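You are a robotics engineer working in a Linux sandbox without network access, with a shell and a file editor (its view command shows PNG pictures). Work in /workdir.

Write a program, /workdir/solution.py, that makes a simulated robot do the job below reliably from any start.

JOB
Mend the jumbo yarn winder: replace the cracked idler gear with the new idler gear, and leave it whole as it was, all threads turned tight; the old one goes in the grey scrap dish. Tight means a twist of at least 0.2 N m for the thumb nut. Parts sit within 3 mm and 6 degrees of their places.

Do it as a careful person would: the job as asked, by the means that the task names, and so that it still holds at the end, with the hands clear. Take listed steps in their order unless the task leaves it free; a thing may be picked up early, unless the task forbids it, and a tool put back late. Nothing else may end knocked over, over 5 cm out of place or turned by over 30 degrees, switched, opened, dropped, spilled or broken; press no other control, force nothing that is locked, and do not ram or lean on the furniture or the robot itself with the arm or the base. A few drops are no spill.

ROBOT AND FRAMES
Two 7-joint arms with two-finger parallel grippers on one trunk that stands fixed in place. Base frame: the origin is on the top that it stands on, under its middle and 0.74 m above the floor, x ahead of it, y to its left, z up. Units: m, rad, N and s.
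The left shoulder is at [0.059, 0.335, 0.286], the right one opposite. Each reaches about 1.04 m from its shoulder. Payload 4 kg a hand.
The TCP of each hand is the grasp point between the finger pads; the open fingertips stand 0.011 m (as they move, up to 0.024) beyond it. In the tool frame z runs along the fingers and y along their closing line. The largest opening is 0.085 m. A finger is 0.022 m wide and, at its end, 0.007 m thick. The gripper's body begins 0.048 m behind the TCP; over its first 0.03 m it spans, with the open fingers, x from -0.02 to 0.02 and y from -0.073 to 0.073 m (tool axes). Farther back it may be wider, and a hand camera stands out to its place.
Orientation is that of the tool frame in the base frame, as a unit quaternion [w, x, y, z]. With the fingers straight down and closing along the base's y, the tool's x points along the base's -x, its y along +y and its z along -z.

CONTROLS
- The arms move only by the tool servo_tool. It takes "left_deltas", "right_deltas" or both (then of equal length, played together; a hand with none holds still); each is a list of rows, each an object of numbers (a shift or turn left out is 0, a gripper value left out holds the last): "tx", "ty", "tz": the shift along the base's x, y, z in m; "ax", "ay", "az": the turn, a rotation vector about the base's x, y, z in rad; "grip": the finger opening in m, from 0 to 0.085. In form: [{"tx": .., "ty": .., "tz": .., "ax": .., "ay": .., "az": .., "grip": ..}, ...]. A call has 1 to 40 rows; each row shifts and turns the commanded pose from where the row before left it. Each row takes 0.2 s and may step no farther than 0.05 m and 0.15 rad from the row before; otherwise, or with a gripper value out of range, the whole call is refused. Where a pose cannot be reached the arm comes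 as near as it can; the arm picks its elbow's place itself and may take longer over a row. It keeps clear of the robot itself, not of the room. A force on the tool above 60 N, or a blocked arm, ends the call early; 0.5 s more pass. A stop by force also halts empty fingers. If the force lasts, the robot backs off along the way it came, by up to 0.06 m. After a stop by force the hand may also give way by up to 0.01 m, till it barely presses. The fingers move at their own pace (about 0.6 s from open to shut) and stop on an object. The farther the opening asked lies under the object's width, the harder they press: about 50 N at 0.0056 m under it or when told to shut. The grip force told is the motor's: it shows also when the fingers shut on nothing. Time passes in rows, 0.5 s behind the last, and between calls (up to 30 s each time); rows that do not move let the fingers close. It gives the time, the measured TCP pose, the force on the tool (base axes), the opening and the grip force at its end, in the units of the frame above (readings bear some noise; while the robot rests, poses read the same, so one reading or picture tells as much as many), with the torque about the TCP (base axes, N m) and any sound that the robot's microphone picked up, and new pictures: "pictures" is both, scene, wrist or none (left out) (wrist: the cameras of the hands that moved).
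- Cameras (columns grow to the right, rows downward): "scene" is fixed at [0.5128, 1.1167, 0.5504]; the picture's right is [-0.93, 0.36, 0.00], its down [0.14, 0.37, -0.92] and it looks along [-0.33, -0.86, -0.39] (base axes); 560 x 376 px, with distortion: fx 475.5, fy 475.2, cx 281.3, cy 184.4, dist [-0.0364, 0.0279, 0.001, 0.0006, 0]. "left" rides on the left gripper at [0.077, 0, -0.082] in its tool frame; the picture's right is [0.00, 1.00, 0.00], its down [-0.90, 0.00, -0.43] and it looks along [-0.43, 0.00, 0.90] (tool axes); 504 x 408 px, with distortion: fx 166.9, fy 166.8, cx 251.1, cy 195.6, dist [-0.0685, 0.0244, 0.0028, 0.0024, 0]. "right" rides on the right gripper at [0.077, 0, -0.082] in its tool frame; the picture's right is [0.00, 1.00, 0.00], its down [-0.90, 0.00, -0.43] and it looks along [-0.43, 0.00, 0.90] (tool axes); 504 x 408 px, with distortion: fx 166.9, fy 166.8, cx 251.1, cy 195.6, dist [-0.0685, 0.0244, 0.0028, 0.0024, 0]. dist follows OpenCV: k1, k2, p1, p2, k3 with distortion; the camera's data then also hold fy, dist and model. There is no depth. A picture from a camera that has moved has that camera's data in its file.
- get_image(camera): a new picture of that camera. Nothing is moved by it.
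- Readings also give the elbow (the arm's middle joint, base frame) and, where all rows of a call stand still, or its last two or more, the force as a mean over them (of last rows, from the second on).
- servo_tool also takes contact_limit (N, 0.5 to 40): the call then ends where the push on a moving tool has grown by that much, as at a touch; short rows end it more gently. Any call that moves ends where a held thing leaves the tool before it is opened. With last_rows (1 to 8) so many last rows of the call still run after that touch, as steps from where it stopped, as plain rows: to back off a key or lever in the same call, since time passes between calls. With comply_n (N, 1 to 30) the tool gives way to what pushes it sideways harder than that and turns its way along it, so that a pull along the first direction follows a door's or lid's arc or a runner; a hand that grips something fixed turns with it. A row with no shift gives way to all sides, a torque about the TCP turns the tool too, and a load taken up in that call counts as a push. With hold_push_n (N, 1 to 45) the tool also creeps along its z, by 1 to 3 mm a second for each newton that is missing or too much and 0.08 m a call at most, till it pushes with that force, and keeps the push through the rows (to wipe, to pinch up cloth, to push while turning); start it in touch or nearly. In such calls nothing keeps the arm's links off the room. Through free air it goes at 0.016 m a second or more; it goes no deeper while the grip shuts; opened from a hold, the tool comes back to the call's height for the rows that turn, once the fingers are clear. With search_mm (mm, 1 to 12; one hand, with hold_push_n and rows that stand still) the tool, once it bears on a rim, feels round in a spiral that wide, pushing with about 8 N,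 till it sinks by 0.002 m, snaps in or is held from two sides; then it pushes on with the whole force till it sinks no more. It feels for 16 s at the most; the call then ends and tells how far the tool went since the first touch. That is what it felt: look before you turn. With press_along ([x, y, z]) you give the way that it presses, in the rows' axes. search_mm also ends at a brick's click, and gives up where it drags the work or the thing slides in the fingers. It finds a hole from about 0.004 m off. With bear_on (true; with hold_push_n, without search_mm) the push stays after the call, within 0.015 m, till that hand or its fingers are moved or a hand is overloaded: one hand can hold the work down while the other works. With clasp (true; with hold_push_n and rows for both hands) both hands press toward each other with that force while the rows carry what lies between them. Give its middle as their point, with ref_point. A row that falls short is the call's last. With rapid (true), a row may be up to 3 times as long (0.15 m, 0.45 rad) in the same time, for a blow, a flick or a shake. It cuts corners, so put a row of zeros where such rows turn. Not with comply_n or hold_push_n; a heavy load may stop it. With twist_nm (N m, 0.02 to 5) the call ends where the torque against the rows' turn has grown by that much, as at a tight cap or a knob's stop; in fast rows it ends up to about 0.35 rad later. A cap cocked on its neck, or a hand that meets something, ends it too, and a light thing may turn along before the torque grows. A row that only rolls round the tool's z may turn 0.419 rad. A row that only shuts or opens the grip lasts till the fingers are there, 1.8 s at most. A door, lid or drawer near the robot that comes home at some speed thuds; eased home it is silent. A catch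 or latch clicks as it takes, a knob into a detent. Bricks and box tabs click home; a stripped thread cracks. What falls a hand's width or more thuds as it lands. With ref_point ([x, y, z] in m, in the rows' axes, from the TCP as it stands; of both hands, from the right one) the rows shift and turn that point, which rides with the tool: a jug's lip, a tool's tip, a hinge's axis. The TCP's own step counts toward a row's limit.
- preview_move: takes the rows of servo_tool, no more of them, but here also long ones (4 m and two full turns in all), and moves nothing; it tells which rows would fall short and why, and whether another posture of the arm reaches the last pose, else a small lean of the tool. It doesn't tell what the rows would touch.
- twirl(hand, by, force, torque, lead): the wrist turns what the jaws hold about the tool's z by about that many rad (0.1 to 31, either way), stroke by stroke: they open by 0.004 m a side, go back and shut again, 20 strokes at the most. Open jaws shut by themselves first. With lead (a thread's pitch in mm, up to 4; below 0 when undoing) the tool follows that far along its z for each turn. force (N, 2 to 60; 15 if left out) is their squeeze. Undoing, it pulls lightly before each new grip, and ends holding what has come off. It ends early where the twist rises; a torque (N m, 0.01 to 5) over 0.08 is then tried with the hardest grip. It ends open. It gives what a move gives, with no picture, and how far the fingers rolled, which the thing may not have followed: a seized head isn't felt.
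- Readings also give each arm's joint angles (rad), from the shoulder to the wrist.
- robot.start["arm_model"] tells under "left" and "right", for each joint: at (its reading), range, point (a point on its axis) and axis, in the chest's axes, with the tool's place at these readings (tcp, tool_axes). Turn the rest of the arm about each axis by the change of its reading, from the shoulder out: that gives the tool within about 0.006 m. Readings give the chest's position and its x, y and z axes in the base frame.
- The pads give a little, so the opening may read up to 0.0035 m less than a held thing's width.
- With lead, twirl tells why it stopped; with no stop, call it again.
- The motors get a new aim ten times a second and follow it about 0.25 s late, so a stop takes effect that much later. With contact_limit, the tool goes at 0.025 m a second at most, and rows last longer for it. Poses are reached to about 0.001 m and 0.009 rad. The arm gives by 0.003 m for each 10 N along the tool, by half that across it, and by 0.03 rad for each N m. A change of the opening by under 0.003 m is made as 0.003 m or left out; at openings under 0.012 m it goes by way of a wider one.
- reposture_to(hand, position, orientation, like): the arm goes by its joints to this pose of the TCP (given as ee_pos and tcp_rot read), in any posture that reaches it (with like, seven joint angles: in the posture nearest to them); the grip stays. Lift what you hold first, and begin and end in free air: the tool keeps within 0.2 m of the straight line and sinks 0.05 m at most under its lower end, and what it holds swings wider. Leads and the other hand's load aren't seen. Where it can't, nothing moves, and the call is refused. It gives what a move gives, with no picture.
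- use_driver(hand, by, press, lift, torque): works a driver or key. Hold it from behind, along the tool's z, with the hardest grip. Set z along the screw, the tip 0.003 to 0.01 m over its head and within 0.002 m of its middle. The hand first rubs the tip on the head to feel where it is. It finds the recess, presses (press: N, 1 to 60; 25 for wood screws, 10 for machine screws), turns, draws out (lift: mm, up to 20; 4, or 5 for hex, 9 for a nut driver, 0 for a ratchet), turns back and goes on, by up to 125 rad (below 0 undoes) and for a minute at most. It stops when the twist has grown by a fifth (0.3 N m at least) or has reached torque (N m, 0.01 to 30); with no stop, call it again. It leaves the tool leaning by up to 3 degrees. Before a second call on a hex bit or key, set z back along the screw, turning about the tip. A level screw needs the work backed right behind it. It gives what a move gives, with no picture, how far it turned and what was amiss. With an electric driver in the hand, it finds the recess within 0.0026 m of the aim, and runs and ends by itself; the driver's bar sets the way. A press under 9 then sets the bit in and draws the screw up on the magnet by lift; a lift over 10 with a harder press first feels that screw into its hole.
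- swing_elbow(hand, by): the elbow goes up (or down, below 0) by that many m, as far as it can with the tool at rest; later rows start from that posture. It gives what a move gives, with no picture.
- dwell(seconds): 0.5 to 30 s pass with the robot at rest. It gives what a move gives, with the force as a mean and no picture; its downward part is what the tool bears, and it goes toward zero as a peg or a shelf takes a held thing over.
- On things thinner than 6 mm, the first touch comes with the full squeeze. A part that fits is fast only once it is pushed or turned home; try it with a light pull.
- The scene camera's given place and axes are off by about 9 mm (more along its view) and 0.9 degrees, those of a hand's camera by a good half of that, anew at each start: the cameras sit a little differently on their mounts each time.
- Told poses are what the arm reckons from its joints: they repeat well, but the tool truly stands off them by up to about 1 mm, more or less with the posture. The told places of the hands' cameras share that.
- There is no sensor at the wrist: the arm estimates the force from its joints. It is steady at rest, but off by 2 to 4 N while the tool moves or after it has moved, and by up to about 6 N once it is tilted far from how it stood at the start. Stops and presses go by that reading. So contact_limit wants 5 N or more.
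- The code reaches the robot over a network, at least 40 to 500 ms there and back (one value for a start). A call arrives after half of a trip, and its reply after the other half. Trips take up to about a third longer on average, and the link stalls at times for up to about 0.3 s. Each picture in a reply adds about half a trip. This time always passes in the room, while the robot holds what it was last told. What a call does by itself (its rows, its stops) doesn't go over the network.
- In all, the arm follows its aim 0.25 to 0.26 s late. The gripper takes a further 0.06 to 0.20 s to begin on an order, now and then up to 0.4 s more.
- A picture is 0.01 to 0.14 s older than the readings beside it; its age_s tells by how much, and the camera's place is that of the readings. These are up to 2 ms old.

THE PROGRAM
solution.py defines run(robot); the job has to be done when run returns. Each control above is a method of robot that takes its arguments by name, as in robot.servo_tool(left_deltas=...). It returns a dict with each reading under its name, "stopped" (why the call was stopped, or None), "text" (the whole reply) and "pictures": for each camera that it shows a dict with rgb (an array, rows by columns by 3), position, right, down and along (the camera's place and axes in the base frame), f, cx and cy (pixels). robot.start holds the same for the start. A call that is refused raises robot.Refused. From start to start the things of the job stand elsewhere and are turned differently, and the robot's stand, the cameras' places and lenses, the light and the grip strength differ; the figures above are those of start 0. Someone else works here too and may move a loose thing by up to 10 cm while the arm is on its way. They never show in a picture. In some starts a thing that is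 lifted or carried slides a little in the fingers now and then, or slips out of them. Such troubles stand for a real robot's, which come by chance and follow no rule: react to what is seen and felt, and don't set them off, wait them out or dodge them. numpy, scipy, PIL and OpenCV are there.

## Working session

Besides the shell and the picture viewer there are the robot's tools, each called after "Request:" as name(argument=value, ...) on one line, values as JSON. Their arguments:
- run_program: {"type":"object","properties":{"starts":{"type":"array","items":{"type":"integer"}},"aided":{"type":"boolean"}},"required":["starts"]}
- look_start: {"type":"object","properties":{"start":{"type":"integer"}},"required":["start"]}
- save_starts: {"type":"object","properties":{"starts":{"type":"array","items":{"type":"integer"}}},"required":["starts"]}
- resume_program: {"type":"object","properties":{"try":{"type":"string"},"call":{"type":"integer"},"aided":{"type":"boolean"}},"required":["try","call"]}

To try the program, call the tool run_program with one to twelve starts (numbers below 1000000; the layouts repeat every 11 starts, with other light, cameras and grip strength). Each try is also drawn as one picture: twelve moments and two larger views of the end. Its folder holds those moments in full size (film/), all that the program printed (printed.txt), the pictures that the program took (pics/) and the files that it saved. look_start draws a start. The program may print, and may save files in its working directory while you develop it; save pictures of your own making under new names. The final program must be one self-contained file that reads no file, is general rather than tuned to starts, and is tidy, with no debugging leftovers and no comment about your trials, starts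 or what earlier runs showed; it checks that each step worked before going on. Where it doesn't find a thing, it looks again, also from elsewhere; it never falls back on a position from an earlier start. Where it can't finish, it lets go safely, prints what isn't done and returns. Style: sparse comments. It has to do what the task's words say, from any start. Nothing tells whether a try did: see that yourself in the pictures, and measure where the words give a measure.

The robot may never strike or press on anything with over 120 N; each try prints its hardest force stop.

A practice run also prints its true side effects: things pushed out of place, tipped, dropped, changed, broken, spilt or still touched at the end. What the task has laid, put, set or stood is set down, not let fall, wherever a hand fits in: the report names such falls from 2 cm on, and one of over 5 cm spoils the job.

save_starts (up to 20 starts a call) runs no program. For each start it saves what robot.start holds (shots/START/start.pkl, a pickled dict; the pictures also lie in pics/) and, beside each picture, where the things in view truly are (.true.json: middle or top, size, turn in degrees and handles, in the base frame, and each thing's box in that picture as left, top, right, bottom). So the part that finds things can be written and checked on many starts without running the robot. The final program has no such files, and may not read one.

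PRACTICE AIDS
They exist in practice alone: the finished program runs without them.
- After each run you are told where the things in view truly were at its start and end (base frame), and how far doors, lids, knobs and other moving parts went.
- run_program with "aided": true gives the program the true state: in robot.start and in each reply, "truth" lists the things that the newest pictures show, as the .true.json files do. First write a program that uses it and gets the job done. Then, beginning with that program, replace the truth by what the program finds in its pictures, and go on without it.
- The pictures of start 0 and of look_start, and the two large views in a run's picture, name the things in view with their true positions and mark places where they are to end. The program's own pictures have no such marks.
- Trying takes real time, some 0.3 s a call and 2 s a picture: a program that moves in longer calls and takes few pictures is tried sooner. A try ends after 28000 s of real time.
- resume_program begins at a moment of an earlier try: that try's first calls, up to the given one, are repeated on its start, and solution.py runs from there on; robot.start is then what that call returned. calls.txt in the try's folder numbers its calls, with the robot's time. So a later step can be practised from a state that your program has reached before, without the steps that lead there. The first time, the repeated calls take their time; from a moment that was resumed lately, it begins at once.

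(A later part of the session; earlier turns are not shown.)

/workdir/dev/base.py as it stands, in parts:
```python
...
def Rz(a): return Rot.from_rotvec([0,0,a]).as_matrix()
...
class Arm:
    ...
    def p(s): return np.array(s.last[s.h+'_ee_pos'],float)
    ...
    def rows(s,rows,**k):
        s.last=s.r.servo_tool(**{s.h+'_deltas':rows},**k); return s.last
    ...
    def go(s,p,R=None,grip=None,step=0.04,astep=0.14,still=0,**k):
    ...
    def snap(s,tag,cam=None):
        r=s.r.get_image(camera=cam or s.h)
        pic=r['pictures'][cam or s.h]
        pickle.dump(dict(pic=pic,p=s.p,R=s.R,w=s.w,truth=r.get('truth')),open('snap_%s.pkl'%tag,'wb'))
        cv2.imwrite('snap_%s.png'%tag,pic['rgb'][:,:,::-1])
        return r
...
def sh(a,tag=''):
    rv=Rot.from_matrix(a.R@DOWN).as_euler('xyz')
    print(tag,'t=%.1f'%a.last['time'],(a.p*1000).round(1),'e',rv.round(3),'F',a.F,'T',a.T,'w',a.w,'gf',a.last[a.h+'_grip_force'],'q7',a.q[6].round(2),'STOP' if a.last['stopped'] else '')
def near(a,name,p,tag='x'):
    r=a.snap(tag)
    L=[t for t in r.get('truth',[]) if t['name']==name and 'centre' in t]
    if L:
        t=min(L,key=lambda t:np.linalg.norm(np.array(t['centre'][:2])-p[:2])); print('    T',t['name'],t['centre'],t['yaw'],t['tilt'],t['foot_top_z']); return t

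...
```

View /tmp/m.png

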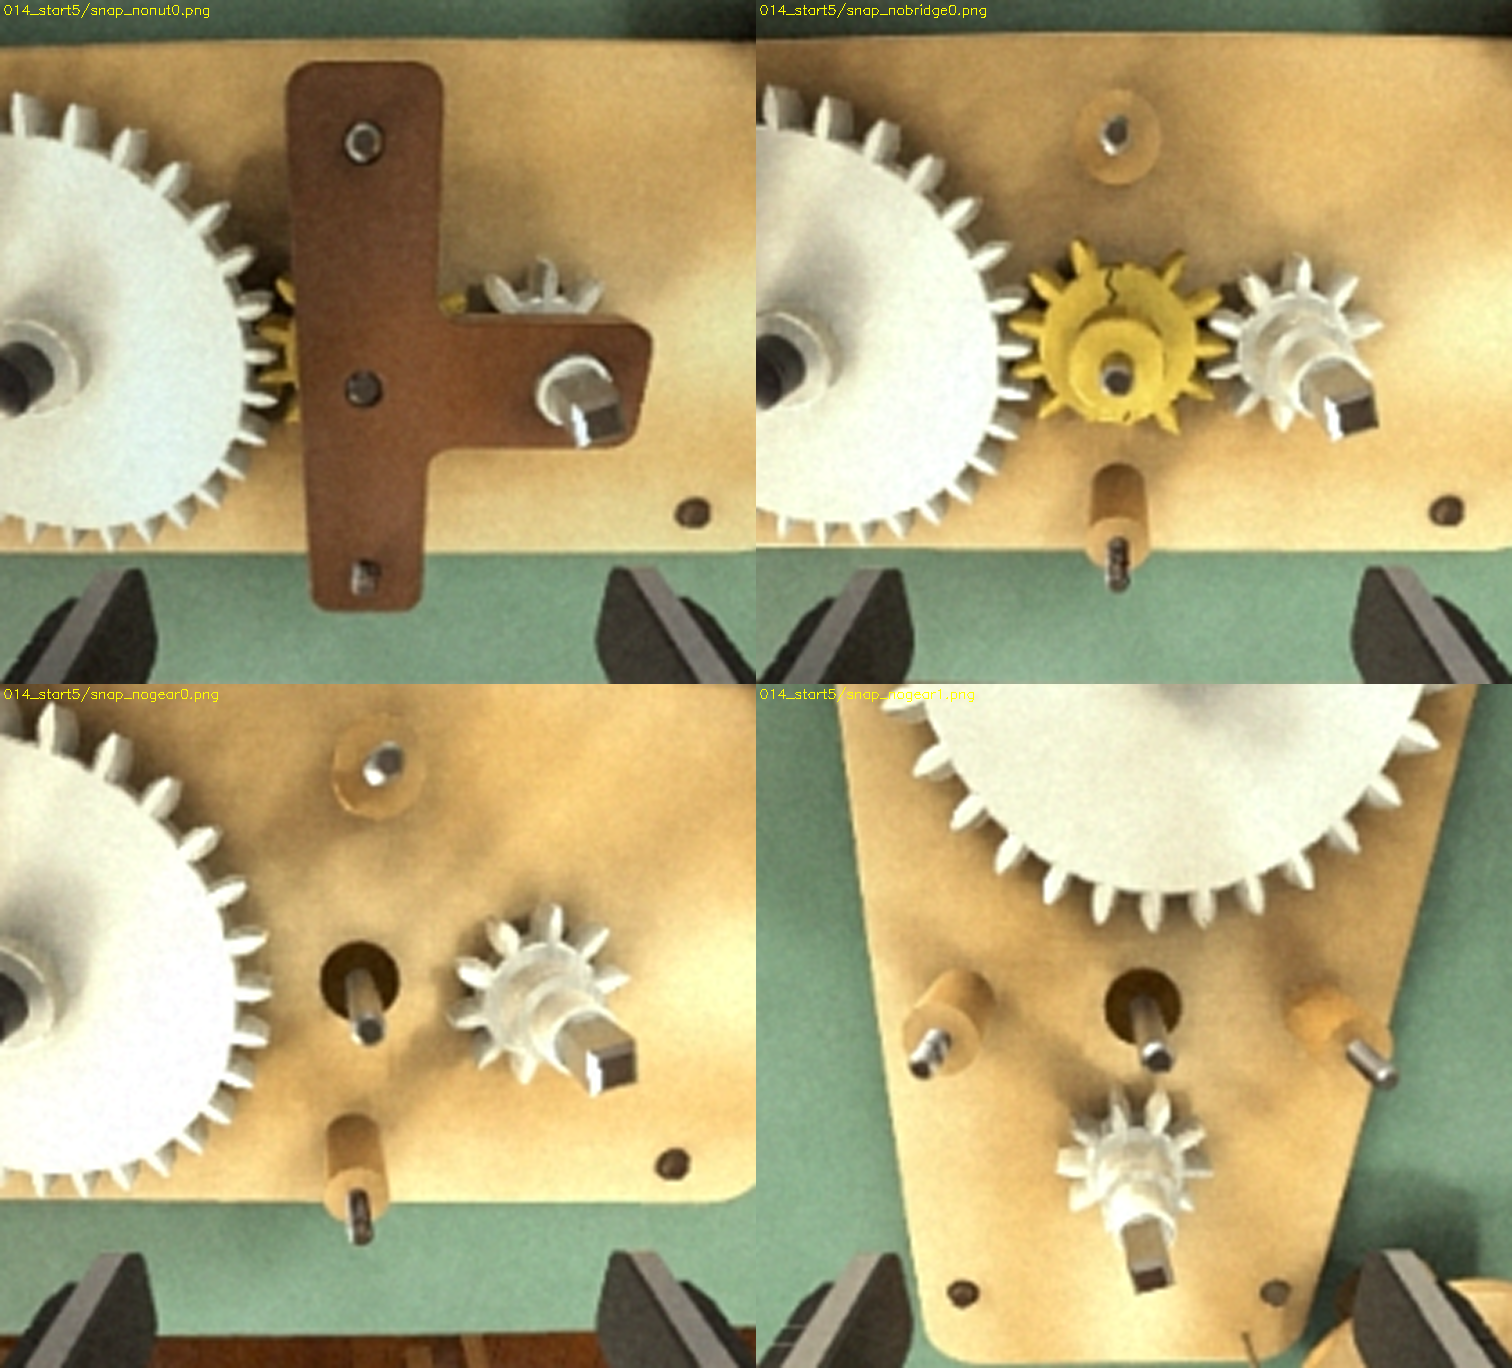

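View /tmp/m2.png

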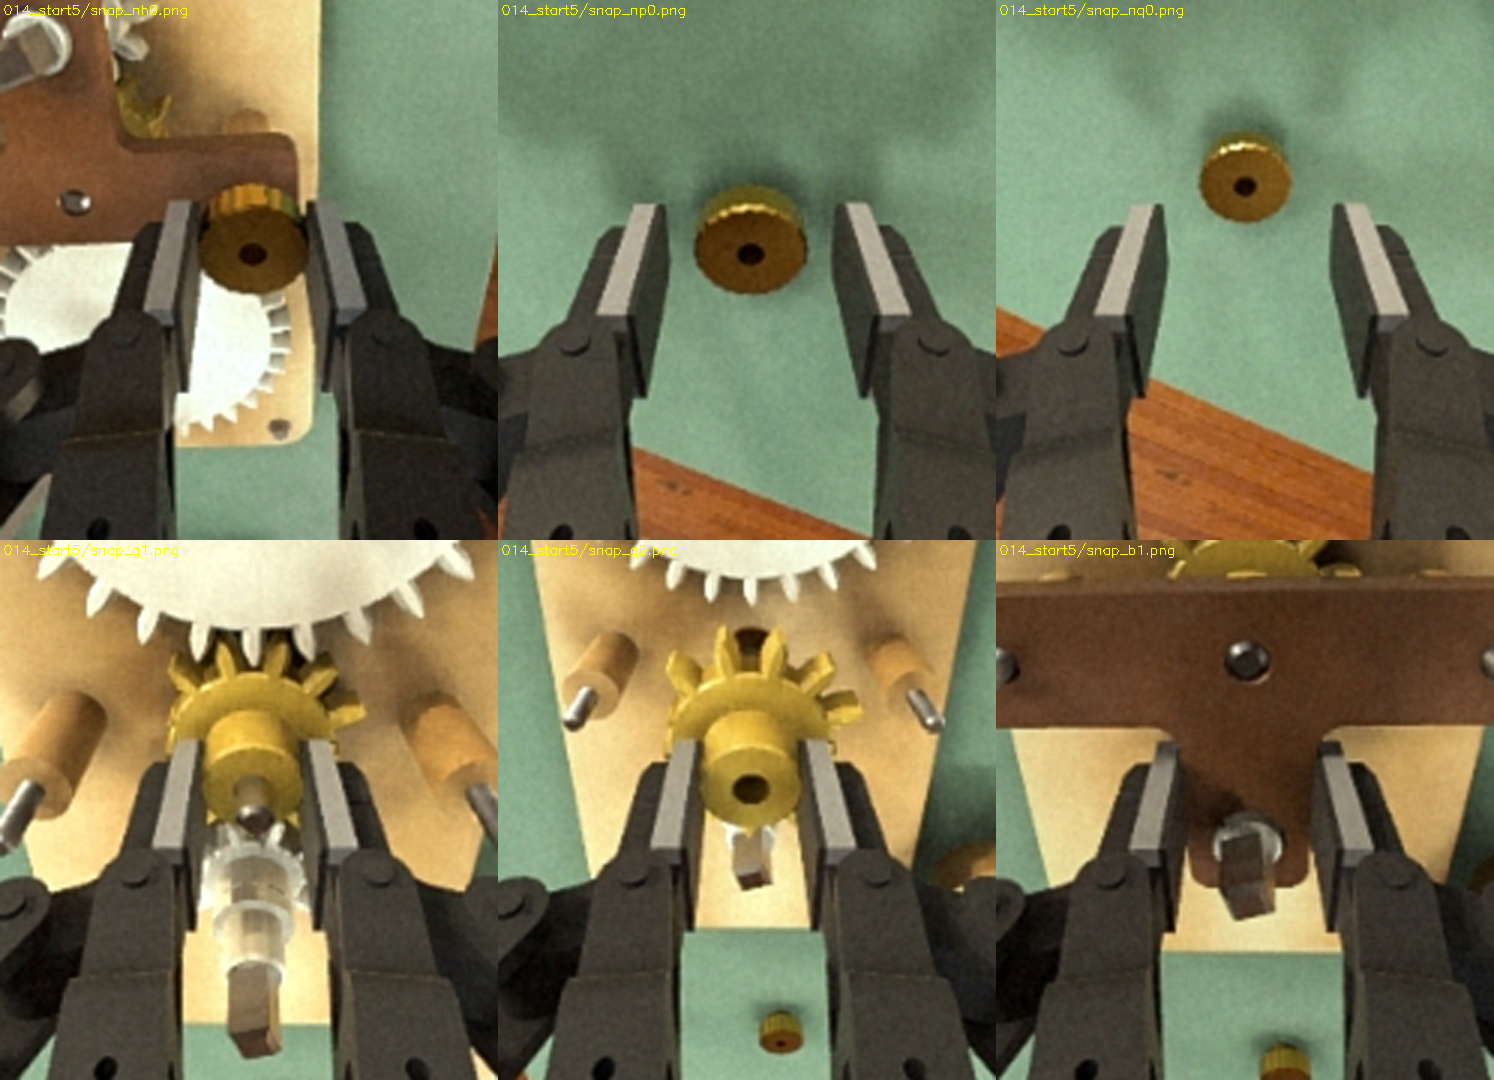

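```bash
cd /workdir; sed -n 165,188p runs/014_start5/calls.txt; grep -n -A3 -E "^(bridge|gear|lift)" runs/014_start5/printed.txt | cut -c1-200; ls runs/005_start5 runs/006_start5; sed -n '/^def run/,$p' runs/006_start5/solution.py; cat runs/006_start5/calls.txt | tr '\n' ';'; sed -n '/^def run/,$p' runs/005_start5/solution.py; cat runs/005_start5/calls.txt | tr '\n' ';'
```

```text
165 314.3 s get_image
166 316.0 s servo_tool
167 319.1 s servo_tool
168 320.7 s servo_tool
169 320.9 s get_image
170 322.6 s servo_tool
171 325.7 s servo_tool
172 327.1 s servo_tool
173 327.3 s get_image
174 328.8 s servo_tool
175 334.2 s servo_tool
176 335.8 s servo_tool
177 336.0 s get_image
178 338.0 s servo_tool
179 338.2 s get_image
180 340.9 s servo_tool
181 341.2 s get_image
182 342.9 s servo_tool
183 346.2 s servo_tool
184 348.7 s servo_tool
185 350.6 s servo_tool
186 351.7 s servo_tool
187 352.0 s get_image
188 353.3 s servo_tool
43:bridge t=338.0 [469.2 221.   72.9] e [-1.000e-03  4.000e-03  1.574e+00] F [ 0.6 -1.1 -1.6] T [0.05 0.24 0.06] w 0.0299 gf 51.1 q7 1.53 
44:lift t=340.9 [469.8 220.3 108.6] e [-0.003  0.003  1.574] F [ 1.3 -0.3 -1.8] T [-0.09  0.22  0.17] w 0.0299 gf 50.3 q7 1.52 
45-    T gear bridge [0.47, 0.211, 0.09] 90.0 1 [0.085, 0.096]
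46-down t=350.6 [450.3 563.8  22.7] e [-1.000e-03 -4.000e-03  1.574e+00] F [ 0.6 -1.2 -0.8] T [0.   0.09 0.06] w 0.0299 gf 50.6 q7 2.45 STOP
47-    T gear bridge [0.425, 0.599, -0.692] -119.0 113 [-0.74, -0.644]
48:gear t=419.1 [470.3 190.3  61.1] e [-1.000e-03  1.000e-03  1.578e+00] F [-1.9 -0.7  1.5] T [-0.02 -0.09  0.16] w 0.0236 gf 50.7 q7 1.01 
49:lift t=422.6 [470.8 190.3 107.7] e [-4.000e-03  1.000e-03  1.578e+00] F [ 1.4 -1.2 -0.1] T [0.1  0.17 0.13] w 0.0236 gf 51.1 q7 1.04 
50-    T cracked idler gear [0.469, 0.187, 0.081] 90.0 0 [0.067, 0.095]
51-down t=429.8 [476.9 -51.7 178.2] e [ 0.064 -0.058  1.62 ] F [ 2.3 -0.6 -0.1] T [0.04 0.33 0.01] w 0.024 gf 51.0 q7 0.64 STOP
52-    T cracked idler gear [0.479, -0.064, 0.014] 102.0 0 [0.0, 0.028]
runs/005_start5:
calls.txt
film
film.png
pics
printed.txt
snap_h0.pkl
snap_h0.png
snap_h1.pkl
snap_h1.png
snap_h2.pkl
snap_h2.png
snap_h3.pkl
snap_h3.png
snap_h4.pkl
snap_h4.png
snap_h5.pkl
snap_h5.png
snap_r0.pkl
snap_r0.png
snap_r1.pkl
snap_r1.png
snap_r2.pkl
snap_r2.png
snap_r3.pkl
snap_r3.png
solution.py

runs/006_start5:
calls.txt
film
film.png
pics
printed.txt
snap_r4.pkl
snap_r4.png
snap_r5.pkl
snap_r5.png
snap_s0.pkl
snap_s0.png
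snap_s1.pkl
snap_s1.png
snap_v0.pkl
snap_v0.png
snap_v1.pkl
snap_v1.png
snap_v2.pkl
snap_v2.png
snap_v3.pkl
snap_v3.png
solution.py
def run(robot):
    a=Arm(robot,'left'); b=Arm(robot,'right')
    a.go(a.p+[0,-0.02,0.07]); b.last=a.last; b.snap('r4')
    a.go(a.p+[0,-0.03,0.03]); b.last=a.last; b.snap('r5')
    a.go([0.35,0.33,0.3]); a.say()
    a.go([0.35,0.33,0.10]); a.say()
    a.rows([{'tz':-0.005}]*5,contact_limit=6); a.say('touch'); tx(a)
    a.grip(0.06); a.say(); snapt(a,'s0','winding head')
    a.go(a.p+[0,0,0.1]); snapt(a,'s1','winding head')
    S=np.array([0.47,0.2325,0])
    for i,az in enumerate([0,1.57,3.14,4.7]):
        R=Rz(az)@DOWN
        a.go(S+[0,0,0.2],R) if i==0 else None
        if i==0:
            a.go(S+[0,0,0.105]-R@[0.03,0,0],R,grip=0.085)
        else:
            a.go(S+[0,0,0.2]); a.go(S+[0,0,0.2],Rz(az-0.78)@DOWN); a.go(S+[0,0,0.2],R); a.go(S+[0,0,0.105]-R@[0.03,0,0],R)
        a.say(); a.snap('v%d'%i)
    a.go(a.p+[0,0,0.1]); a.say()
    for i in range(6):
        a.rows([{'tx':0.02},{'tx':-0.02}]); a.say()
1 4.0 s servo_tool;2 7.5 s servo_tool;3 7.8 s get_image;4 9.2 s servo_tool;5 9.5 s get_image;6 11.0 s servo_tool;7 11.2 s get_image;8 12.7 s servo_tool;9 14.1 s servo_tool;10 15.4 s servo_tool;11 16.8 s servo_tool;12 18.1 s servo_tool;13 19.5 s servo_tool;14 20.8 s servo_tool;15 22.2 s servo_tool;16 22.4 s get_image;17 22.8 s get_image;18 24.1 s servo_tool;19 24.4 s get_image;20 24.7 s get_image;21 26.4 s servo_tool;22 26.7 s get_image;23 27.1 s get_image;24 28.3 s servo_tool;25 29.5 s servo_tool;26 29.8 s get_image;27 31.1 s servo_tool;28 31.3 s get_image;29 34.1 s servo_tool;30 36.2 s servo_tool;31 37.8 s servo_tool;32 39.0 s servo_tool;33 39.2 s get_image;34 40.7 s servo_tool;35 40.9 s get_image;36 44.6 s servo_tool;37 46.1 s servo_tool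;38 46.4 s get_image;39 48.0 s servo_tool;40 50.0 s servo_tool;41 51.9 s servo_tool;42 53.2 s servo_tool;43 53.5 s get_image;44 55.1 s servo_tool;45 57.1 s servo_tool;46 59.0 s servo_tool;47 60.4 s servo_tool;48 60.6 s get_image;49 62.1 s servo_tool;50 64.1 s servo_tool;51 66.0 s servo_tool;52 67.4 s servo_tool;53 67.6 s get_image;54 69.2 s servo_tool;55 70.4 s servo_tool;56 71.6 s servo_tool;57 72.7 s servo_tool;58 73.9 s servo_tool;59 75.0 s servo_tool;60 76.2 s servo_tool;def run(robot):
    a=Arm(robot,'left'); b=Arm(robot,'right')
    S=np.array([0.47,0.2325,0]); th=np.radians(108); u=np.array([np.cos(th),np.sin(th),0])
    p,R=side_pose([0.47,0.2,0.2],0.3,np.pi/2,0.3)
    repost(b,p+[0,0,0.05],R); b.say(); b.go(p,R); b.say()
    a.last=b.last
    R=Rz(th)@DOWN
    g=S+0.0155*u
    a.go(g+[0,0,0.25],R); a.say(); a.snap('h0')
    a.go(g+[0,0,0.15],R,grip=0.06); a.say(); a.snap('h1')
    a.grip(0.0); a.say('gripped'); tx(a); snapt(a,'h2','winding head')
    for i in range(8):
        a.rows([{'tz':0.003},{},{}]); a.say('up'); tx(a)
    snapt(a,'h3','winding head','spindle gear')
    b.last=a.last; b.snap('r0')
    a.go(a.p+[0,0,0.08]); a.say(); snapt(a,'h4','winding head','spindle gear')
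    b.last=a.last; b.snap('r1')
    a.go(a.p+[0,-0.1,0.12]); a.say(); snapt(a,'h5','winding head','spindle gear')
    b.last=a.last; b.snap('r2')
    a.go(a.p+[0,-0.06,0.0]); a.say()
    b.last=a.last; b.snap('r3')
1 4.1 s servo_tool;2 7.7 s servo_tool;3 7.9 s get_image;4 9.4 s servo_tool;5 9.7 s get_image;6 11.1 s servo_tool;7 11.4 s get_image;8 12.9 s servo_tool;9 14.2 s servo_tool;10 15.6 s servo_tool;11 16.9 s servo_tool;12 18.3 s servo_tool;13 19.6 s servo_tool;14 21.0 s servo_tool;15 22.3 s servo_tool;16 22.6 s get_image;17 23.0 s get_image;18 24.3 s servo_tool;19 24.5 s get_image;20 24.9 s get_image;21 26.6 s servo_tool;22 26.8 s get_image;23 27.2 s get_image;24 28.8 s servo_tool;25 29.0 s get_image;
```

```bash
cd /workdir; cat >> dev/base.py <<'E'

def goto(a,p,R,tol=0.0003,**k):
    a.go(p,R,**k)
    for _ in range(2):
        if a.last['stopped'] or np.linalg.norm(a.p-p)<tol: break
        a.go(p,R,**k)
def probe(a,p0,R0,up,offs,name,lim=8):
    for dx,dy,da in offs:
        R=Rz(np.radians(da))@R0
        a.go(np.r_[a.p[:2],p0[2]+up],step=0.01)
        goto(a,p0+[dx/1e3,dy/1e3,up],R)
        e=(a.p-p0)*1e3
        a.go(a.p-[0,0,up+0.001],step=0.004,contact_limit=lim)
        print('off',dx,dy,da,'was',e[:2].round(1),'ended',((a.p-p0)*1e3).round(1),'F',a.F,'T',a.T,'STOP' if a.last['stopped'] else '')
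    a.go(np.r_[a.p[:2],p0[2]+up],step=0.01); near(a,name,p0)
E
cat dev/base.py > solution.py; cat >> solution.py <<'E'
def run(robot):
    a=Arm(robot,'left'); p0=a.p; R0=a.R; sh(a)
    probe(a,p0,R0,0.043,[(0,0,0),(0.7,0,0),(-0.7,0,0),(1.4,0,0),(-1.4,0,0),(0,1.4,0),(0,-1.4,0),(2,0,0),(-2,0,0),(0,2,0),(0,-2,0),(3,0,0),(0,0,0),(0,0,4),(0,0,-4),(0,0,8),(0,0,-8),(0,0,13),(0,0,0)],'cracked idler gear')
    a.snap('end')
E
```

```text
(no output)
```

Request:
resume_program(try="014_start5", call=228, aided=true)

```text
start 5: the program ran to its end; ended at 554 s after 92 calls; force stops 0; side effects: jw bridge on the floor; jw idler old is still touched; picture: runs/017_start5/film.png
truly, at the start (base frame, m): crank wheel middle [0.47, 0.1, 0.054], turned 90.0 degrees; spindle gear middle [0.47, 0.233, 0.05], turned 108.0 degrees; idler gear middle [0.422, -0.06, 0.014], turned 81.0 degrees; gear bridge middle [0.47, 0.211, 0.055], turned 90.0 degrees; winding head middle [0.47, 0.234, 0.125], turned 108.0 degrees; axle cap middle [0.47, 0.1, 0.051], turned 90.0 degrees; thumb nut middle [0.52, 0.187, 0.068], turned 90.0 degrees; thumb nut middle [0.42, 0.187, 0.068], turned 90.0 degrees; cracked idler gear middle [0.468, 0.187, 0.035], turned 90.0 degrees; grey scrap dish top [0.47, -0.19, 0.003], turned 90.0 degrees; winder leaflet middle [0.199, -0.017, 0.133], turned 102.0 degrees; grey scrap dish middle [0.47, -0.19, 0.011], turned 90.0 degrees
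truly, at the end (base frame, m): crank wheel middle [0.47, 0.1, 0.054], turned 91.0 degrees; spindle gear middle [0.47, 0.234, 0.05], turned 109.0 degrees; idler gear middle [0.422, -0.06, 0.014], turned 81.0 degrees; winding head middle [0.355, 0.315, 0.062], turned 108.0 degrees; axle cap middle [0.47, 0.1, 0.051], turned 90.0 degrees; thumb nut middle [0.54, 0.422, 0.008], turned 82.0 degrees; thumb nut middle [0.45, 0.441, 0.008], turned 77.0 degrees; cracked idler gear middle [0.468, 0.187, 0.078], turned 90.0 degrees; grey scrap dish top [0.47, -0.19, 0.003], turned 90.0 degrees; grey scrap dish middle [0.47, -0.19, 0.011], turned 90.0 degrees; winder leaflet middle [0.199, -0.017, 0.133], turned 102.0 degrees
 t=419.1 [470.2 190.1  61.2] e [-1.000e-03  1.000e-03  1.578e+00] F [-1.9 -0.7  1.5] T [-0.02 -0.09  0.16] w 0.0236 gf 51.0 q7 1.01 
off 0 0 0 was [ 0.2 -0.1] ended [-0.1  0.4  0.1] F [ 0.2 -0.1  1.6] T [0.   0.1  0.09] 
off 0.7 0 0 was [ 0.5 -0.2] ended [-0.2  0.4  0. ] F [-1.6 -1.2  3.8] T [0.09 0.38 0.21] 
off -0.7 0 0 was [-0.2 -0.4] ended [-0.5  0.2 -0.1] F [-0.7  0.8  1.4] T [-0.14 -0.17  0.16] STOP
off 1.4 0 0 was [1.5 0. ] ended [0.3 0.  0.1] F [-3.5 -0.2  1. ] T [0.14 0.03 0.27] 
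off -1.4 0 0 was [-1.3  0.1] ended [-0.4  0.2 -0.2] F [0.9 0.2 0.8] T [-0.04  0.01  0.17] 
off 0 1.4 0 was [-0.7  2. ] ended [-0.2  0.5 -0.1] F [-0.6 -3.6  1.4] T [0.01 0.   0.23] 
off 0 -1.4 0 was [-0.3 -1.4] ended [-0.5 -0.3 -0.3] F [ 3.   1.3 -0.9] T [0.22 0.4  0.18] 
off 2 0 0 was [1.8 0. ] ended [ 1.5 -0.2 37.8] F [-0.3 -0.5  0. ] T [-0.05  0.22  0.07] STOP
off -2 0 0 was [-1.1  0.4] ended [-0.6  0.3 -0.4] F [3.1 0.9 0.6] T [-0.29 -0.09  0.17] 
off 0 2 0 was [0.5 2. ] ended [ 0.   0.4 -0.1] F [ 2.1 -3.2  2.6] T [-0.05  0.35  0.15] 
off 0 -2 0 was [ 0.7 -2.3] ended [ 0.8 -2.4 38.6] F [ 0.9 -1.4 -1. ] T [0.31 0.1  0.15] STOP
off 3 0 0 was [ 2.9 -0.2] ended [ 3.3 -0.1 38.5] F [-0.1 -0.7 -1.9] T [ 0.08 -0.07  0.11] STOP
off 0 0 0 was [0.6 0.3] ended [-0.6  0.2 -0.5] F [ 0.4  0.7 -1.3] T [-0.13  0.04  0.22] 
off 0 0 4 was [-0.2  0.3] ended [-0.3  0.2 -0.5] F [-0.9 -0.6  0.2] T [0.09 0.06 0.24] 
off 0 0 -4 was [-0.4  0.5] ended [-0.3  0.2 -0.5] F [ 1.7 -1.3  0.9] T [-0.01  0.28  0.2 ] 
off 0 0 8 was [ 0.4 -0.2] ended [-0.4  0.1 11.2] F [1.1 0.7 0.2] T [-0.05  0.07  0.31] STOP
off 0 0 -8 was [-0.4  0.6] ended [ 0.1  0.2 10.5] F [ 0.6 -2.  -1.2] T [0.21 0.2  0.22] STOP
off 0 0 13 was [0.  1.1] ended [-0.7  0.3 10.7] F [-1.5 -2.5  1.6] T [-0.05  0.15  0.13] STOP
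off 0 0 0 was [-0.1 -1. ] ended [-0.5  0.1 -0.5] F [ 1.4  1.6 -0.3] T [-0.21  0.19  0.15] 
    T cracked idler gear [0.468, 0.187, 0.078] 90.0 1 [0.064, 0.093]
```

```bash
cd /workdir; cat dev/base.py > solution.py; cat >> solution.py <<'E'
def run(robot):
    a=Arm(robot,'left'); p0=a.p; R0=a.R; sh(a)
    a.go(p0+[0,0,0.03],step=0.004,contact_limit=15)
    a.go(p0+[0,0,0.12])
    def e(): return ((a.p-p0)*1e3).round(1).tolist(), (Rot.from_matrix(a.R@R0.T).as_rotvec()*1e3).round(1).tolist()
    print('open loop',e())
    rng=np.random.default_rng(0)
    for i in range(5):
        d=rng.normal(size=3)*0.02
        a.rows([dict(tx=d[0],ty=d[1],tz=d[2])]); a.rows([dict(tx=-d[0],ty=-d[1],tz=-d[2])]); print('back',d.round(3),e())
        a.rows([{}]*5); print('   still',e())
        for k in range(3):
            a.rows([dict(tz=-0.005)]*2); print('   down',e())
        a.rows([dict(tz=0.03)]); print('   up',e())
    for i in range(8):
        a.rows([dict(tx=0.0003)]); print('step',e())
    for i in range(8):
        a.rows([dict(tx=-0.0003)]); print('step-',e())
    probe(a,p0,R0,0.032,[(0,0,0),(1,0,0),(-1,0,0),(0,1,0),(0,-1,0),(1.7,0,0),(-1.7,0,0),(0,1.7,0),(0,-1.7,0),(2.5,0,0),(0,0,1),(0,0,-1),(0,0,2),(0,0,-2),(0,0,0)],'gear bridge')
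    a.snap('end')
E
```

```text
(no output)
```

Request:
resume_program(try="014_start5", call=178, aided=true)

```text
start 5: the program crashed; ended at 375 s after 31 calls; force stops 0; side effects: jw bridge is still touched; picture: runs/018_start5/film.png
truly, at the start (base frame, m): crank wheel middle [0.47, 0.1, 0.054], turned 90.0 degrees; spindle gear middle [0.47, 0.233, 0.05], turned 108.0 degrees; idler gear middle [0.422, -0.06, 0.014], turned 81.0 degrees; gear bridge middle [0.47, 0.211, 0.055], turned 90.0 degrees; winding head middle [0.47, 0.234, 0.125], turned 108.0 degrees; axle cap middle [0.47, 0.1, 0.051], turned 90.0 degrees; thumb nut middle [0.52, 0.187, 0.068], turned 90.0 degrees; thumb nut middle [0.42, 0.187, 0.068], turned 90.0 degrees; cracked idler gear middle [0.468, 0.187, 0.035], turned 90.0 degrees; grey scrap dish top [0.47, -0.19, 0.003], turned 90.0 degrees; winder leaflet middle [0.199, -0.017, 0.133], turned 102.0 degrees; grey scrap dish middle [0.47, -0.19, 0.011], turned 90.0 degrees
truly, at the end (base frame, m): crank wheel middle [0.47, 0.1, 0.054], turned 90.0 degrees; spindle gear middle [0.47, 0.233, 0.05], turned 108.0 degrees; idler gear middle [0.422, -0.06, 0.014], turned 81.0 degrees; gear bridge middle [0.469, 0.211, 0.175], turned 90.0 degrees; winding head middle [0.355, 0.315, 0.062], turned 108.0 degrees; axle cap middle [0.47, 0.1, 0.051], turned 90.0 degrees; thumb nut middle [0.54, 0.422, 0.008], turned 82.0 degrees; thumb nut middle [0.45, 0.441, 0.008], turned 77.0 degrees; cracked idler gear middle [0.468, 0.187, 0.035], turned 90.0 degrees; grey scrap dish top [0.47, -0.19, 0.003], turned 90.0 degrees; grey scrap dish middle [0.47, -0.19, 0.011], turned 90.0 degrees; winder leaflet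 middle [0.199, -0.017, 0.133], turned 102.0 degrees
 t=338.0 [469.4 220.7  72.9] e [-0.003  0.003  1.572] F [ 0.6 -1.1 -1.6] T [0.05 0.24 0.06] w 0.0299 gf 51.0 q7 1.53 
open loop ([-0.4, -0.6, 120.3], [0.0, 0.0, 0.0])
back [ 0.003 -0.003  0.013] ([-0.5, -0.2, 119.8], [0.0, 0.0, 0.0])
   still ([-0.3, -0.2, 120.1], [0.0, 0.0, 0.0])
   down ([-0.8, -0.1, 109.1], [0.0, 0.0, 0.0])
   down ([-0.7, -0.1, 99.8], [0.0, 0.0, 0.0])
   down ([-0.9, -0.1, 89.4], [0.0, 0.0, 0.0])
   up ([-0.3, -0.1, 120.5], [0.0, 0.0, 0.0])
back [ 0.002 -0.011  0.007] ([-0.6, -0.6, 119.3], [0.0, 0.0, 0.0])
   still ([-0.5, -0.8, 119.6], [0.0, 0.0, 0.0])
   down ([-0.1, -0.5, 109.8], [0.0, 0.0, 0.0])
   down ([-0.4, -0.7, 100.0], [0.0, 0.0, 0.0])
   down ([-0.6, -0.5, 89.2], [0.0, 0.0, 0.0])
   up ([-0.4, 0.1, 120.5], [0.0, 0.0, 0.0])
back [ 0.026  0.019 -0.014] ([-0.5, 0.1, 119.8], [1.4, -1.4, 1.4])
   still ([-0.4, 0.0, 119.9], [-0.0, 0.0, 1.4])
   down ([-0.6, 0.0, 109.4], [-1.4, 1.4, -0.0])
   down ([-0.2, -0.2, 99.7], [-1.4, -1.4, -0.0])
   down ([-0.3, -0.2, 89.9], [-1.4, 1.4, -0.0])
   up ([0.1, -0.2, 120.5], [-1.4, -1.4, -0.0])
back [-0.025 -0.012  0.001] ([-0.2, -0.4, 119.8], [-1.4, 1.4, 1.4])
   still ([-0.2, -0.1, 120.0], [-1.4, -1.4, 1.4])
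   down ([-0.6, -0.1, 109.2], [-1.4, 1.4, 1.4])
   down ([-0.4, -0.4, 99.9], [-1.4, -1.4, 1.4])
   down ([-0.3, -0.2, 89.6], [-1.4, 1.4, 1.4])
   up ([-0.2, 0.0, 120.4], [-1.4, -1.4, 1.4])
Traceback (most recent call last):
  File "solution.py", line 145, in run
    a.rows([dict(tx=d[0],ty=d[1],tz=d[2])]); a.rows([dict(tx=-d[0],ty=-d[1],tz=-d[2])]); print('back',d.round(3),e())
    ~~~~~~^^^^^^^^^^^^^^^^^^^^^^^^^^^^^^^^^
  File "solution.py", line 29, in rows
    s.last=s.r.servo_tool(**{s.h+'_deltas':rows},**k); return s.last
           ~~~~~~~~~~~~~~^^^^^^^^^^^^^^^^^^^^^^^^^^^^
Refused: row 1 steps farther than a row can; nothing moved
```

```bash
cd /workdir; cat $(ls -d runs/* | tail -1)/printed.txt | cut -c1-150
```

```text
 t=338.0 [469.4 220.7  72.9] e [-0.003  0.003  1.572] F [ 0.6 -1.1 -1.6] T [0.05 0.24 0.06] w 0.0299 gf 51.0 q7 1.53 
open loop ([-0.4, -0.6, 120.3], [0.0, 0.0, 0.0])
back [ 0.003 -0.003  0.013] ([-0.5, -0.2, 119.8], [0.0, 0.0, 0.0])
   still ([-0.3, -0.2, 120.1], [0.0, 0.0, 0.0])
   down ([-0.8, -0.1, 109.1], [0.0, 0.0, 0.0])
   down ([-0.7, -0.1, 99.8], [0.0, 0.0, 0.0])
   down ([-0.9, -0.1, 89.4], [0.0, 0.0, 0.0])
   up ([-0.3, -0.1, 120.5], [0.0, 0.0, 0.0])
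back [ 0.002 -0.011  0.007] ([-0.6, -0.6, 119.3], [0.0, 0.0, 0.0])
   still ([-0.5, -0.8, 119.6], [0.0, 0.0, 0.0])
   down ([-0.1, -0.5, 109.8], [0.0, 0.0, 0.0])
   down ([-0.4, -0.7, 100.0], [0.0, 0.0, 0.0])
   down ([-0.6, -0.5, 89.2], [0.0, 0.0, 0.0])
   up ([-0.4, 0.1, 120.5], [0.0, 0.0, 0.0])
back [ 0.026  0.019 -0.014] ([-0.5, 0.1, 119.8], [1.4, -1.4, 1.4])
   still ([-0.4, 0.0, 119.9], [-0.0, 0.0, 1.4])
   down ([-0.6, 0.0, 109.4], [-1.4, 1.4, -0.0])
   down ([-0.2, -0.2, 99.7], [-1.4, -1.4, -0.0])
   down ([-0.3, -0.2, 89.9], [-1.4, 1.4, -0.0])
   up ([0.1, -0.2, 120.5], [-1.4, -1.4, -0.0])
back [-0.025 -0.012  0.001] ([-0.2, -0.4, 119.8], [-1.4, 1.4, 1.4])
   still ([-0.2, -0.1, 120.0], [-1.4, -1.4, 1.4])
   down ([-0.6, -0.1, 109.2], [-1.4, 1.4, 1.4])
   down ([-0.4, -0.4, 99.9], [-1.4, -1.4, 1.4])
   down ([-0.3, -0.2, 89.6], [-1.4, 1.4, 1.4])
   up ([-0.2, 0.0, 120.4], [-1.4, -1.4, 1.4])
Traceback (most recent call last):
  File "solution.py", line 145, in run
    a.rows([dict(tx=d[0],ty=d[1],tz=d[2])]); a.rows([dict(tx=-d[0],ty=-d[1],tz=-d[2])]); print('back',d.round(3),e())
    ~~~~~~^^^^^^^^^^^^^^^^^^^^^^^^^^^^^^^^^
  File "solution.py", line 29, in rows
    s.last=s.r.servo_tool(**{s.h+'_deltas':rows},**k); return s.last
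           ~~~~~~~~~~~~~~^^^^^^^^^^^^^^^^^^^^^^^^^^^^
Refused: row 1 steps farther than a row can; nothing moved
```

```bash
cd /workdir; cat >> dev/base.py <<'E'

class A3(Arm):
    def __init__(s,robot,hand):
        super().__init__(robot,hand); s.cp=s.p; s.cR=s.R; s.k=1.0
    def go(s,p,R=None,grip=None,step=0.04,astep=0.14,still=0,**k):
        p=np.array(p,float); R=s.cR if R is None else R
        d=p-s.cp; rv=Rot.from_matrix(R@s.cR.T).as_rotvec()
        n=int(max(1,np.ceil(np.linalg.norm(d)/step),np.ceil(np.linalg.norm(rv)/astep)))
        row=dict(tx=d[0]/n,ty=d[1]/n,tz=d[2]/n,ax=rv[0]/n,ay=rv[1]/n,az=rv[2]/n)
        row={a:float(b) for a,b in row.items()}
        if grip is not None: row['grip']=grip
        rows=[row]*n+[{}]*still
        for i in range(0,len(rows),40):
            s.rows(rows[i:i+40],**k)
            if s.last['stopped']: break
        if s.last['stopped']: s.cp,s.cR,s.k=s.p,s.R,1.0
        else:
            g=1.0 if np.linalg.norm(s.p-p)>0.0015 else s.k
            s.cp=p+g*(s.p-p); s.cR=Rot.from_rotvec(g*Rot.from_matrix(s.R@R.T).as_rotvec()).as_matrix()@R; s.k=max(0.3,g/(1+g))
        return s.last
def probe(a,p0,R0,up,offs,name,lim=8,ref=np.zeros(3)):
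    for dx,dy,da in offs:
        Q=Rz(np.radians(da)); R=Q@R0; p=p0+[dx/1e3,dy/1e3,0]+ref-Q@ref
        a.go(np.r_[a.p[:2],p0[2]+up+0.008],step=0.01)
        a.go(p+[0,0,up+0.004],R); a.go(p+[0,0,up],R)
        e=(a.p-p+[dx/1e3,dy/1e3,0])*1e3
        a.go(p-[0,0,0.001],R,step=0.004,contact_limit=lim)
        print('off',dx,dy,da,'was',e[:2].round(1),'ended',((a.p-p0)*1e3).round(1),'F',a.F,'T',a.T,'STOP' if a.last['stopped'] else '')
    a.go(np.r_[a.p[:2],p0[2]+up],step=0.01); near(a,name,p0)
E
cat dev/base.py > solution.py; cat >> solution.py <<'E'
def run(robot):
    a=A3(robot,'left'); p0=a.p; R0=a.R; sh(a)
    probe(a,p0,R0,0.032,[(0,0,0),(1,0,0),(-1,0,0),(0,1,0),(0,-1,0),(1.7,0,0),(-1.7,0,0),(0,1.7,0),(0,-1.7,0),(2.5,0,0),(0,0,1),(0,0,-1),(0,0,2),(0,0,-2),(0,0,0)],'gear bridge')
    a.snap('end')
E
```

```text
(no output)
```

Request:
resume_program(try="014_start5", call=178, aided=true)

```text
start 5: the program ran to its end; ended at 432 s after 63 calls; force stops 0; side effects: jw bridge is still touched; picture: runs/019_start5/film.png
truly, at the start (base frame, m): crank wheel middle [0.47, 0.1, 0.054], turned 90.0 degrees; spindle gear middle [0.47, 0.233, 0.05], turned 108.0 degrees; idler gear middle [0.422, -0.06, 0.014], turned 81.0 degrees; gear bridge middle [0.47, 0.211, 0.055], turned 90.0 degrees; winding head middle [0.47, 0.234, 0.125], turned 108.0 degrees; axle cap middle [0.47, 0.1, 0.051], turned 90.0 degrees; thumb nut middle [0.52, 0.187, 0.068], turned 90.0 degrees; thumb nut middle [0.42, 0.187, 0.068], turned 90.0 degrees; cracked idler gear middle [0.468, 0.187, 0.035], turned 90.0 degrees; grey scrap dish top [0.47, -0.19, 0.003], turned 90.0 degrees; winder leaflet middle [0.199, -0.017, 0.133], turned 102.0 degrees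; grey scrap dish middle [0.47, -0.19, 0.011], turned 90.0 degrees
truly, at the end (base frame, m): crank wheel middle [0.47, 0.1, 0.054], turned 90.0 degrees; spindle gear middle [0.47, 0.233, 0.05], turned 104.0 degrees; idler gear middle [0.422, -0.06, 0.014], turned 81.0 degrees; gear bridge middle [0.47, 0.211, 0.09], turned 90.0 degrees; winding head middle [0.355, 0.315, 0.062], turned 108.0 degrees; axle cap middle [0.47, 0.1, 0.051], turned 90.0 degrees; thumb nut middle [0.54, 0.422, 0.008], turned 82.0 degrees; thumb nut middle [0.45, 0.441, 0.008], turned 77.0 degrees; cracked idler gear middle [0.468, 0.187, 0.035], turned 90.0 degrees; grey scrap dish top [0.47, -0.19, 0.003], turned 90.0 degrees; grey scrap dish middle [0.47, -0.19, 0.011], turned 90.0 degrees; winder leaflet middle [0.199, -0.017, 0.133], turned 102.0 degrees
 t=338.0 [469.4 220.7  72.9] e [-0.003  0.003  1.572] F [ 0.6 -1.1 -1.6] T [0.05 0.24 0.06] w 0.0299 gf 51.0 q7 1.53 
off 0 0 0 was [0.1 0. ] ended [ 0.   0.4 -0.4] F [ 0.4 -2.1  0.9] T [ 0.21 -0.01  0.12] STOP
off 1 0 0 was [ 0.7 -0.1] ended [ 0.7 -0.1 -0.3] F [-0.5 -1.   2.3] T [ 0.02 -0.14  0.  ] 
off -1 0 0 was [-1.1 -0.7] ended [-0.2  0.2 -0.4] F [4.  1.9 1.5] T [-0.05  0.14  0.23] 
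off 0 1 0 was [-0.4  1.3] ended [-0.3  0.3 -0.4] F [-0.9 -2.4  1. ] T [ 0.15 -0.06  0.2 ] 
off 0 -1 0 was [ 0.  -1.2] ended [ 0.  -0.1 -0.5] F [1.1 0.7 0.5] T [ 0.12 -0.03  0.21] 
off 1.7 0 0 was [2.  0.1] ended [1.2 0.1 6.2] F [ 0.3  0.6 -1.7] T [-0.23  0.04  0.18] STOP
off -1.7 0 0 was [-1.7 -0.1] ended [0.  0.  0.3] F [ 2.  -0.3  4.9] T [-0.02 -0.07  0.16] 
off 0 1.7 0 was [0.4 1.2] ended [0.4 0.4 0.2] F [ 0.7 -4.6  2.7] T [0.09 0.26 0.14] 
off 0 -1.7 0 was [-0.4 -1.2] ended [ 0.3 -0.6  5.5] F [ 1.   0.9 -1. ] T [ 0.08 -0.02  0.18] STOP
off 2.5 0 0 was [ 2.5 -0.4] ended [ 1.8  0.4 12.5] F [-0.5 -0.2 -2.5] T [ 0.02 -0.08  0.13] STOP
off 0 0 1 was [-0.2 -0.2] ended [ 0.4 -0.3  2. ] F [-0.7  0.4  5.1] T [ 0.08 -0.06 -0.32] 
off 0 0 -1 was [0.1 0.8] ended [ 0.1 -0.2  3.4] F [ 2.3 -3.8 -2.6] T [ 0.39 -0.02  0.64] STOP
off 0 0 2 was [-0.4 -0.1] ended [-0.2  0.6 12. ] F [ 0.5 -1.5 -0.2] T [ 0.02 -0.04  0.19] STOP
off 0 0 -2 was [-0.2 -0.2] ended [0.6 0.4 8.8] F [-0.7 -1.2 -1.6] T [ 0.15 -0.2   0.24] STOP
off 0 0 0 was [0.4 0.5] ended [0.5 0.4 6.3] F [-1.   0.7  0.2] T [-0.08 -0.1   0.11] STOP
    T gear bridge [0.47, 0.211, 0.09] 90.0 12 [0.077, 0.104]
```

```bash
cd /workdir; cat dev/base.py > solution.py; cat >> solution.py <<'E'
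def run(robot):
    a=A3(robot,'left'); p0=a.p; R0=a.R; sh(a)
    probe(a,p0,R0,0.02,[(0,0,0),(1,0,0),(-1,0,0),(0,1,0),(0,-1,0),(1.7,0,0),(-1.7,0,0),(0,1.7,0),(0,-1.7,0),(2.5,0,0),(-2.5,0,0),(0,2.5,0),(0,-2.5,0),(0,0,0),(0,0,4),(0,0,-4),(0,0,8),(0,0,-8),(0,0,14),(0,0,0)],'winding head',ref=R0@[-0.0155,0,0])
    a.snap('end')
E
```

```text
(no output)
```

Request:
resume_program(try="005_start5", call=6, aided=true)

```text
start 5: the program ran to its end; ended at 116 s after 83 calls; force stops 0; side effects: jw head is still touched; picture: runs/020_start5/film.png
truly, at the start (base frame, m): crank wheel middle [0.47, 0.1, 0.054], turned 90.0 degrees; spindle gear middle [0.47, 0.233, 0.05], turned 108.0 degrees; idler gear middle [0.422, -0.06, 0.014], turned 81.0 degrees; gear bridge middle [0.47, 0.211, 0.055], turned 90.0 degrees; winding head middle [0.47, 0.234, 0.125], turned 108.0 degrees; axle cap middle [0.47, 0.1, 0.051], turned 90.0 degrees; thumb nut middle [0.52, 0.187, 0.068], turned 90.0 degrees; thumb nut middle [0.42, 0.187, 0.068], turned 90.0 degrees; cracked idler gear middle [0.468, 0.187, 0.035], turned 90.0 degrees; grey scrap dish top [0.47, -0.19, 0.003], turned 90.0 degrees; winder leaflet middle [0.199, -0.017, 0.133], turned 102.0 degrees; grey scrap dish middle [0.47, -0.19, 0.011], turned 90.0 degrees
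truly, at the end (base frame, m): crank wheel middle [0.47, 0.1, 0.054], turned 90.0 degrees; spindle gear middle [0.47, 0.233, 0.05], turned 108.0 degrees; idler gear middle [0.422, -0.06, 0.014], turned 81.0 degrees; gear bridge middle [0.47, 0.211, 0.055], turned 90.0 degrees; winding head middle [0.469, 0.233, 0.144], turned 108.0 degrees; axle cap middle [0.47, 0.1, 0.051], turned 90.0 degrees; thumb nut middle [0.52, 0.187, 0.068], turned 90.0 degrees; thumb nut middle [0.42, 0.187, 0.068], turned 90.0 degrees; cracked idler gear middle [0.468, 0.187, 0.035], turned 90.0 degrees; grey scrap dish top [0.47, -0.19, 0.003], turned 90.0 degrees; grey scrap dish middle [0.47, -0.19, 0.011], turned 90.0 degrees; winder leaflet middle [0.199, -0.017, 0.133], turned 102.0 degrees
 t=11.0 [464.8 247.  150.3] e [-1.000e-03 -6.000e-03  1.885e+00] F [ 1.9  0.4 -1.4] T [-0.06  0.14  0.07] w 0.0325 gf 51.0 q7 0.67 
off 0 0 0 was [-0.3 -0.1] ended [-0.1 -0.2  0.1] F [ 1.9 -0.4  1.6] T [0.14 0.14 0.07] 
off 1 0 0 was [ 1.  -0.2] ended [ 1.5 -0.1  0.1] F [-1.5  0.7  1.8] T [-0.03 -0.05  0.07] 
off -1 0 0 was [-1.4  0.4] ended [-0.8  0.5  0.1] F [ 2.5 -2.8 -0.5] T [0.35 0.03 0.16] 
off 0 1 0 was [-0.1  0.9] ended [0.4 1.1 0. ] F [ 1.2 -1.9  1.3] T [0.31 0.14 0.2 ] 
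off 0 -1 0 was [-0.1 -1. ] ended [ 0.3 -1.   0.1] F [ 1.4 -0.2  1.8] T [0.26 0.11 0.14] 
off 1.7 0 0 was [ 1.7 -0.1] ended [ 0.8 -0.7  0.2] F [-2.2 -0.1  2.3] T [0.01 0.02 0.06] 
off -1.7 0 0 was [-1.8  0. ] ended [-1.3 -0.2  0.4] F [ 5.3 -0.3  1.3] T [0.14 0.23 0.18] 
off 0 1.7 0 was [0.1 1.2] ended [0.  0.9 0.3] F [ 1.6 -0.4  0.6] T [-0.05  0.45  0.14] 
off 0 -1.7 0 was [-0.7 -1.8] ended [ 0.3 -1.3  0.4] F [0.7 0.7 2.2] T [-0.09  0.26  0.2 ] 
off 2.5 0 0 was [2.2 0.6] ended [ 1.7 -0.1  0.5] F [-2.5 -0.8  4.8] T [-0.02  0.35  0.05] 
off -2.5 0 0 was [-2.7 -0.1] ended [-1.2  0.   0.4] F [3.8 0.7 2. ] T [-0.06 -0.11  0.16] 
off 0 2.5 0 was [-0.5  2.7] ended [0.2 2.1 0.3] F [ 0.7 -0.6  2.2] T [0.04 0.27 0.03] 
off 0 -2.5 0 was [-0.5 -2.3] ended [-0.1 -2.3 15.7] F [-0.6  1.5 -0.6] T [-0.16 -0.07  0.17] STOP
off 0 0 0 was [ 0.  -0.2] ended [0.3 0.2 0.3] F [-0.8  0.4  1.3] T [ 0.05 -0.19  0.2 ] 
off 0 0 4 was [ 0.1 -0.4] ended [ 0.6  0.2 13.5] F [ 0.5 -0.6 -0.8] T [0.04 0.16 0.03] STOP
off 0 0 -4 was [-0.5 -0.4] ended [ 0.3 -0.7 13.7] F [1.3 0.7 0.9] T [ 0.1  -0.08  0.22] STOP
off 0 0 8 was [-0.1  0.6] ended [ 2.8  0.9 16.4] F [-1.6 -0.2  0.1] T [ 0.2  -0.13 -0.04] STOP
off 0 0 -8 was [-0.3 -0.3] ended [-1.7 -0.9 16.1] F [ 1.8 -0.1  0.5] T [-0.12  0.29  0.15] STOP
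off 0 0 14 was [-0.3 -0.2] ended [ 3.1  1.6 16.1] F [ 1.4 -0.1 -0.7] T [0.04 0.33 0.09] STOP
off 0 0 0 was [-0.2 -0.2] ended [ 0.1 -0.1  0.2] F [2.1 2.  2.2] T [-0.13  0.2   0.09] 
    T winding head [0.469, 0.233, 0.144] 108.0 0 [0.082, 0.206]
```

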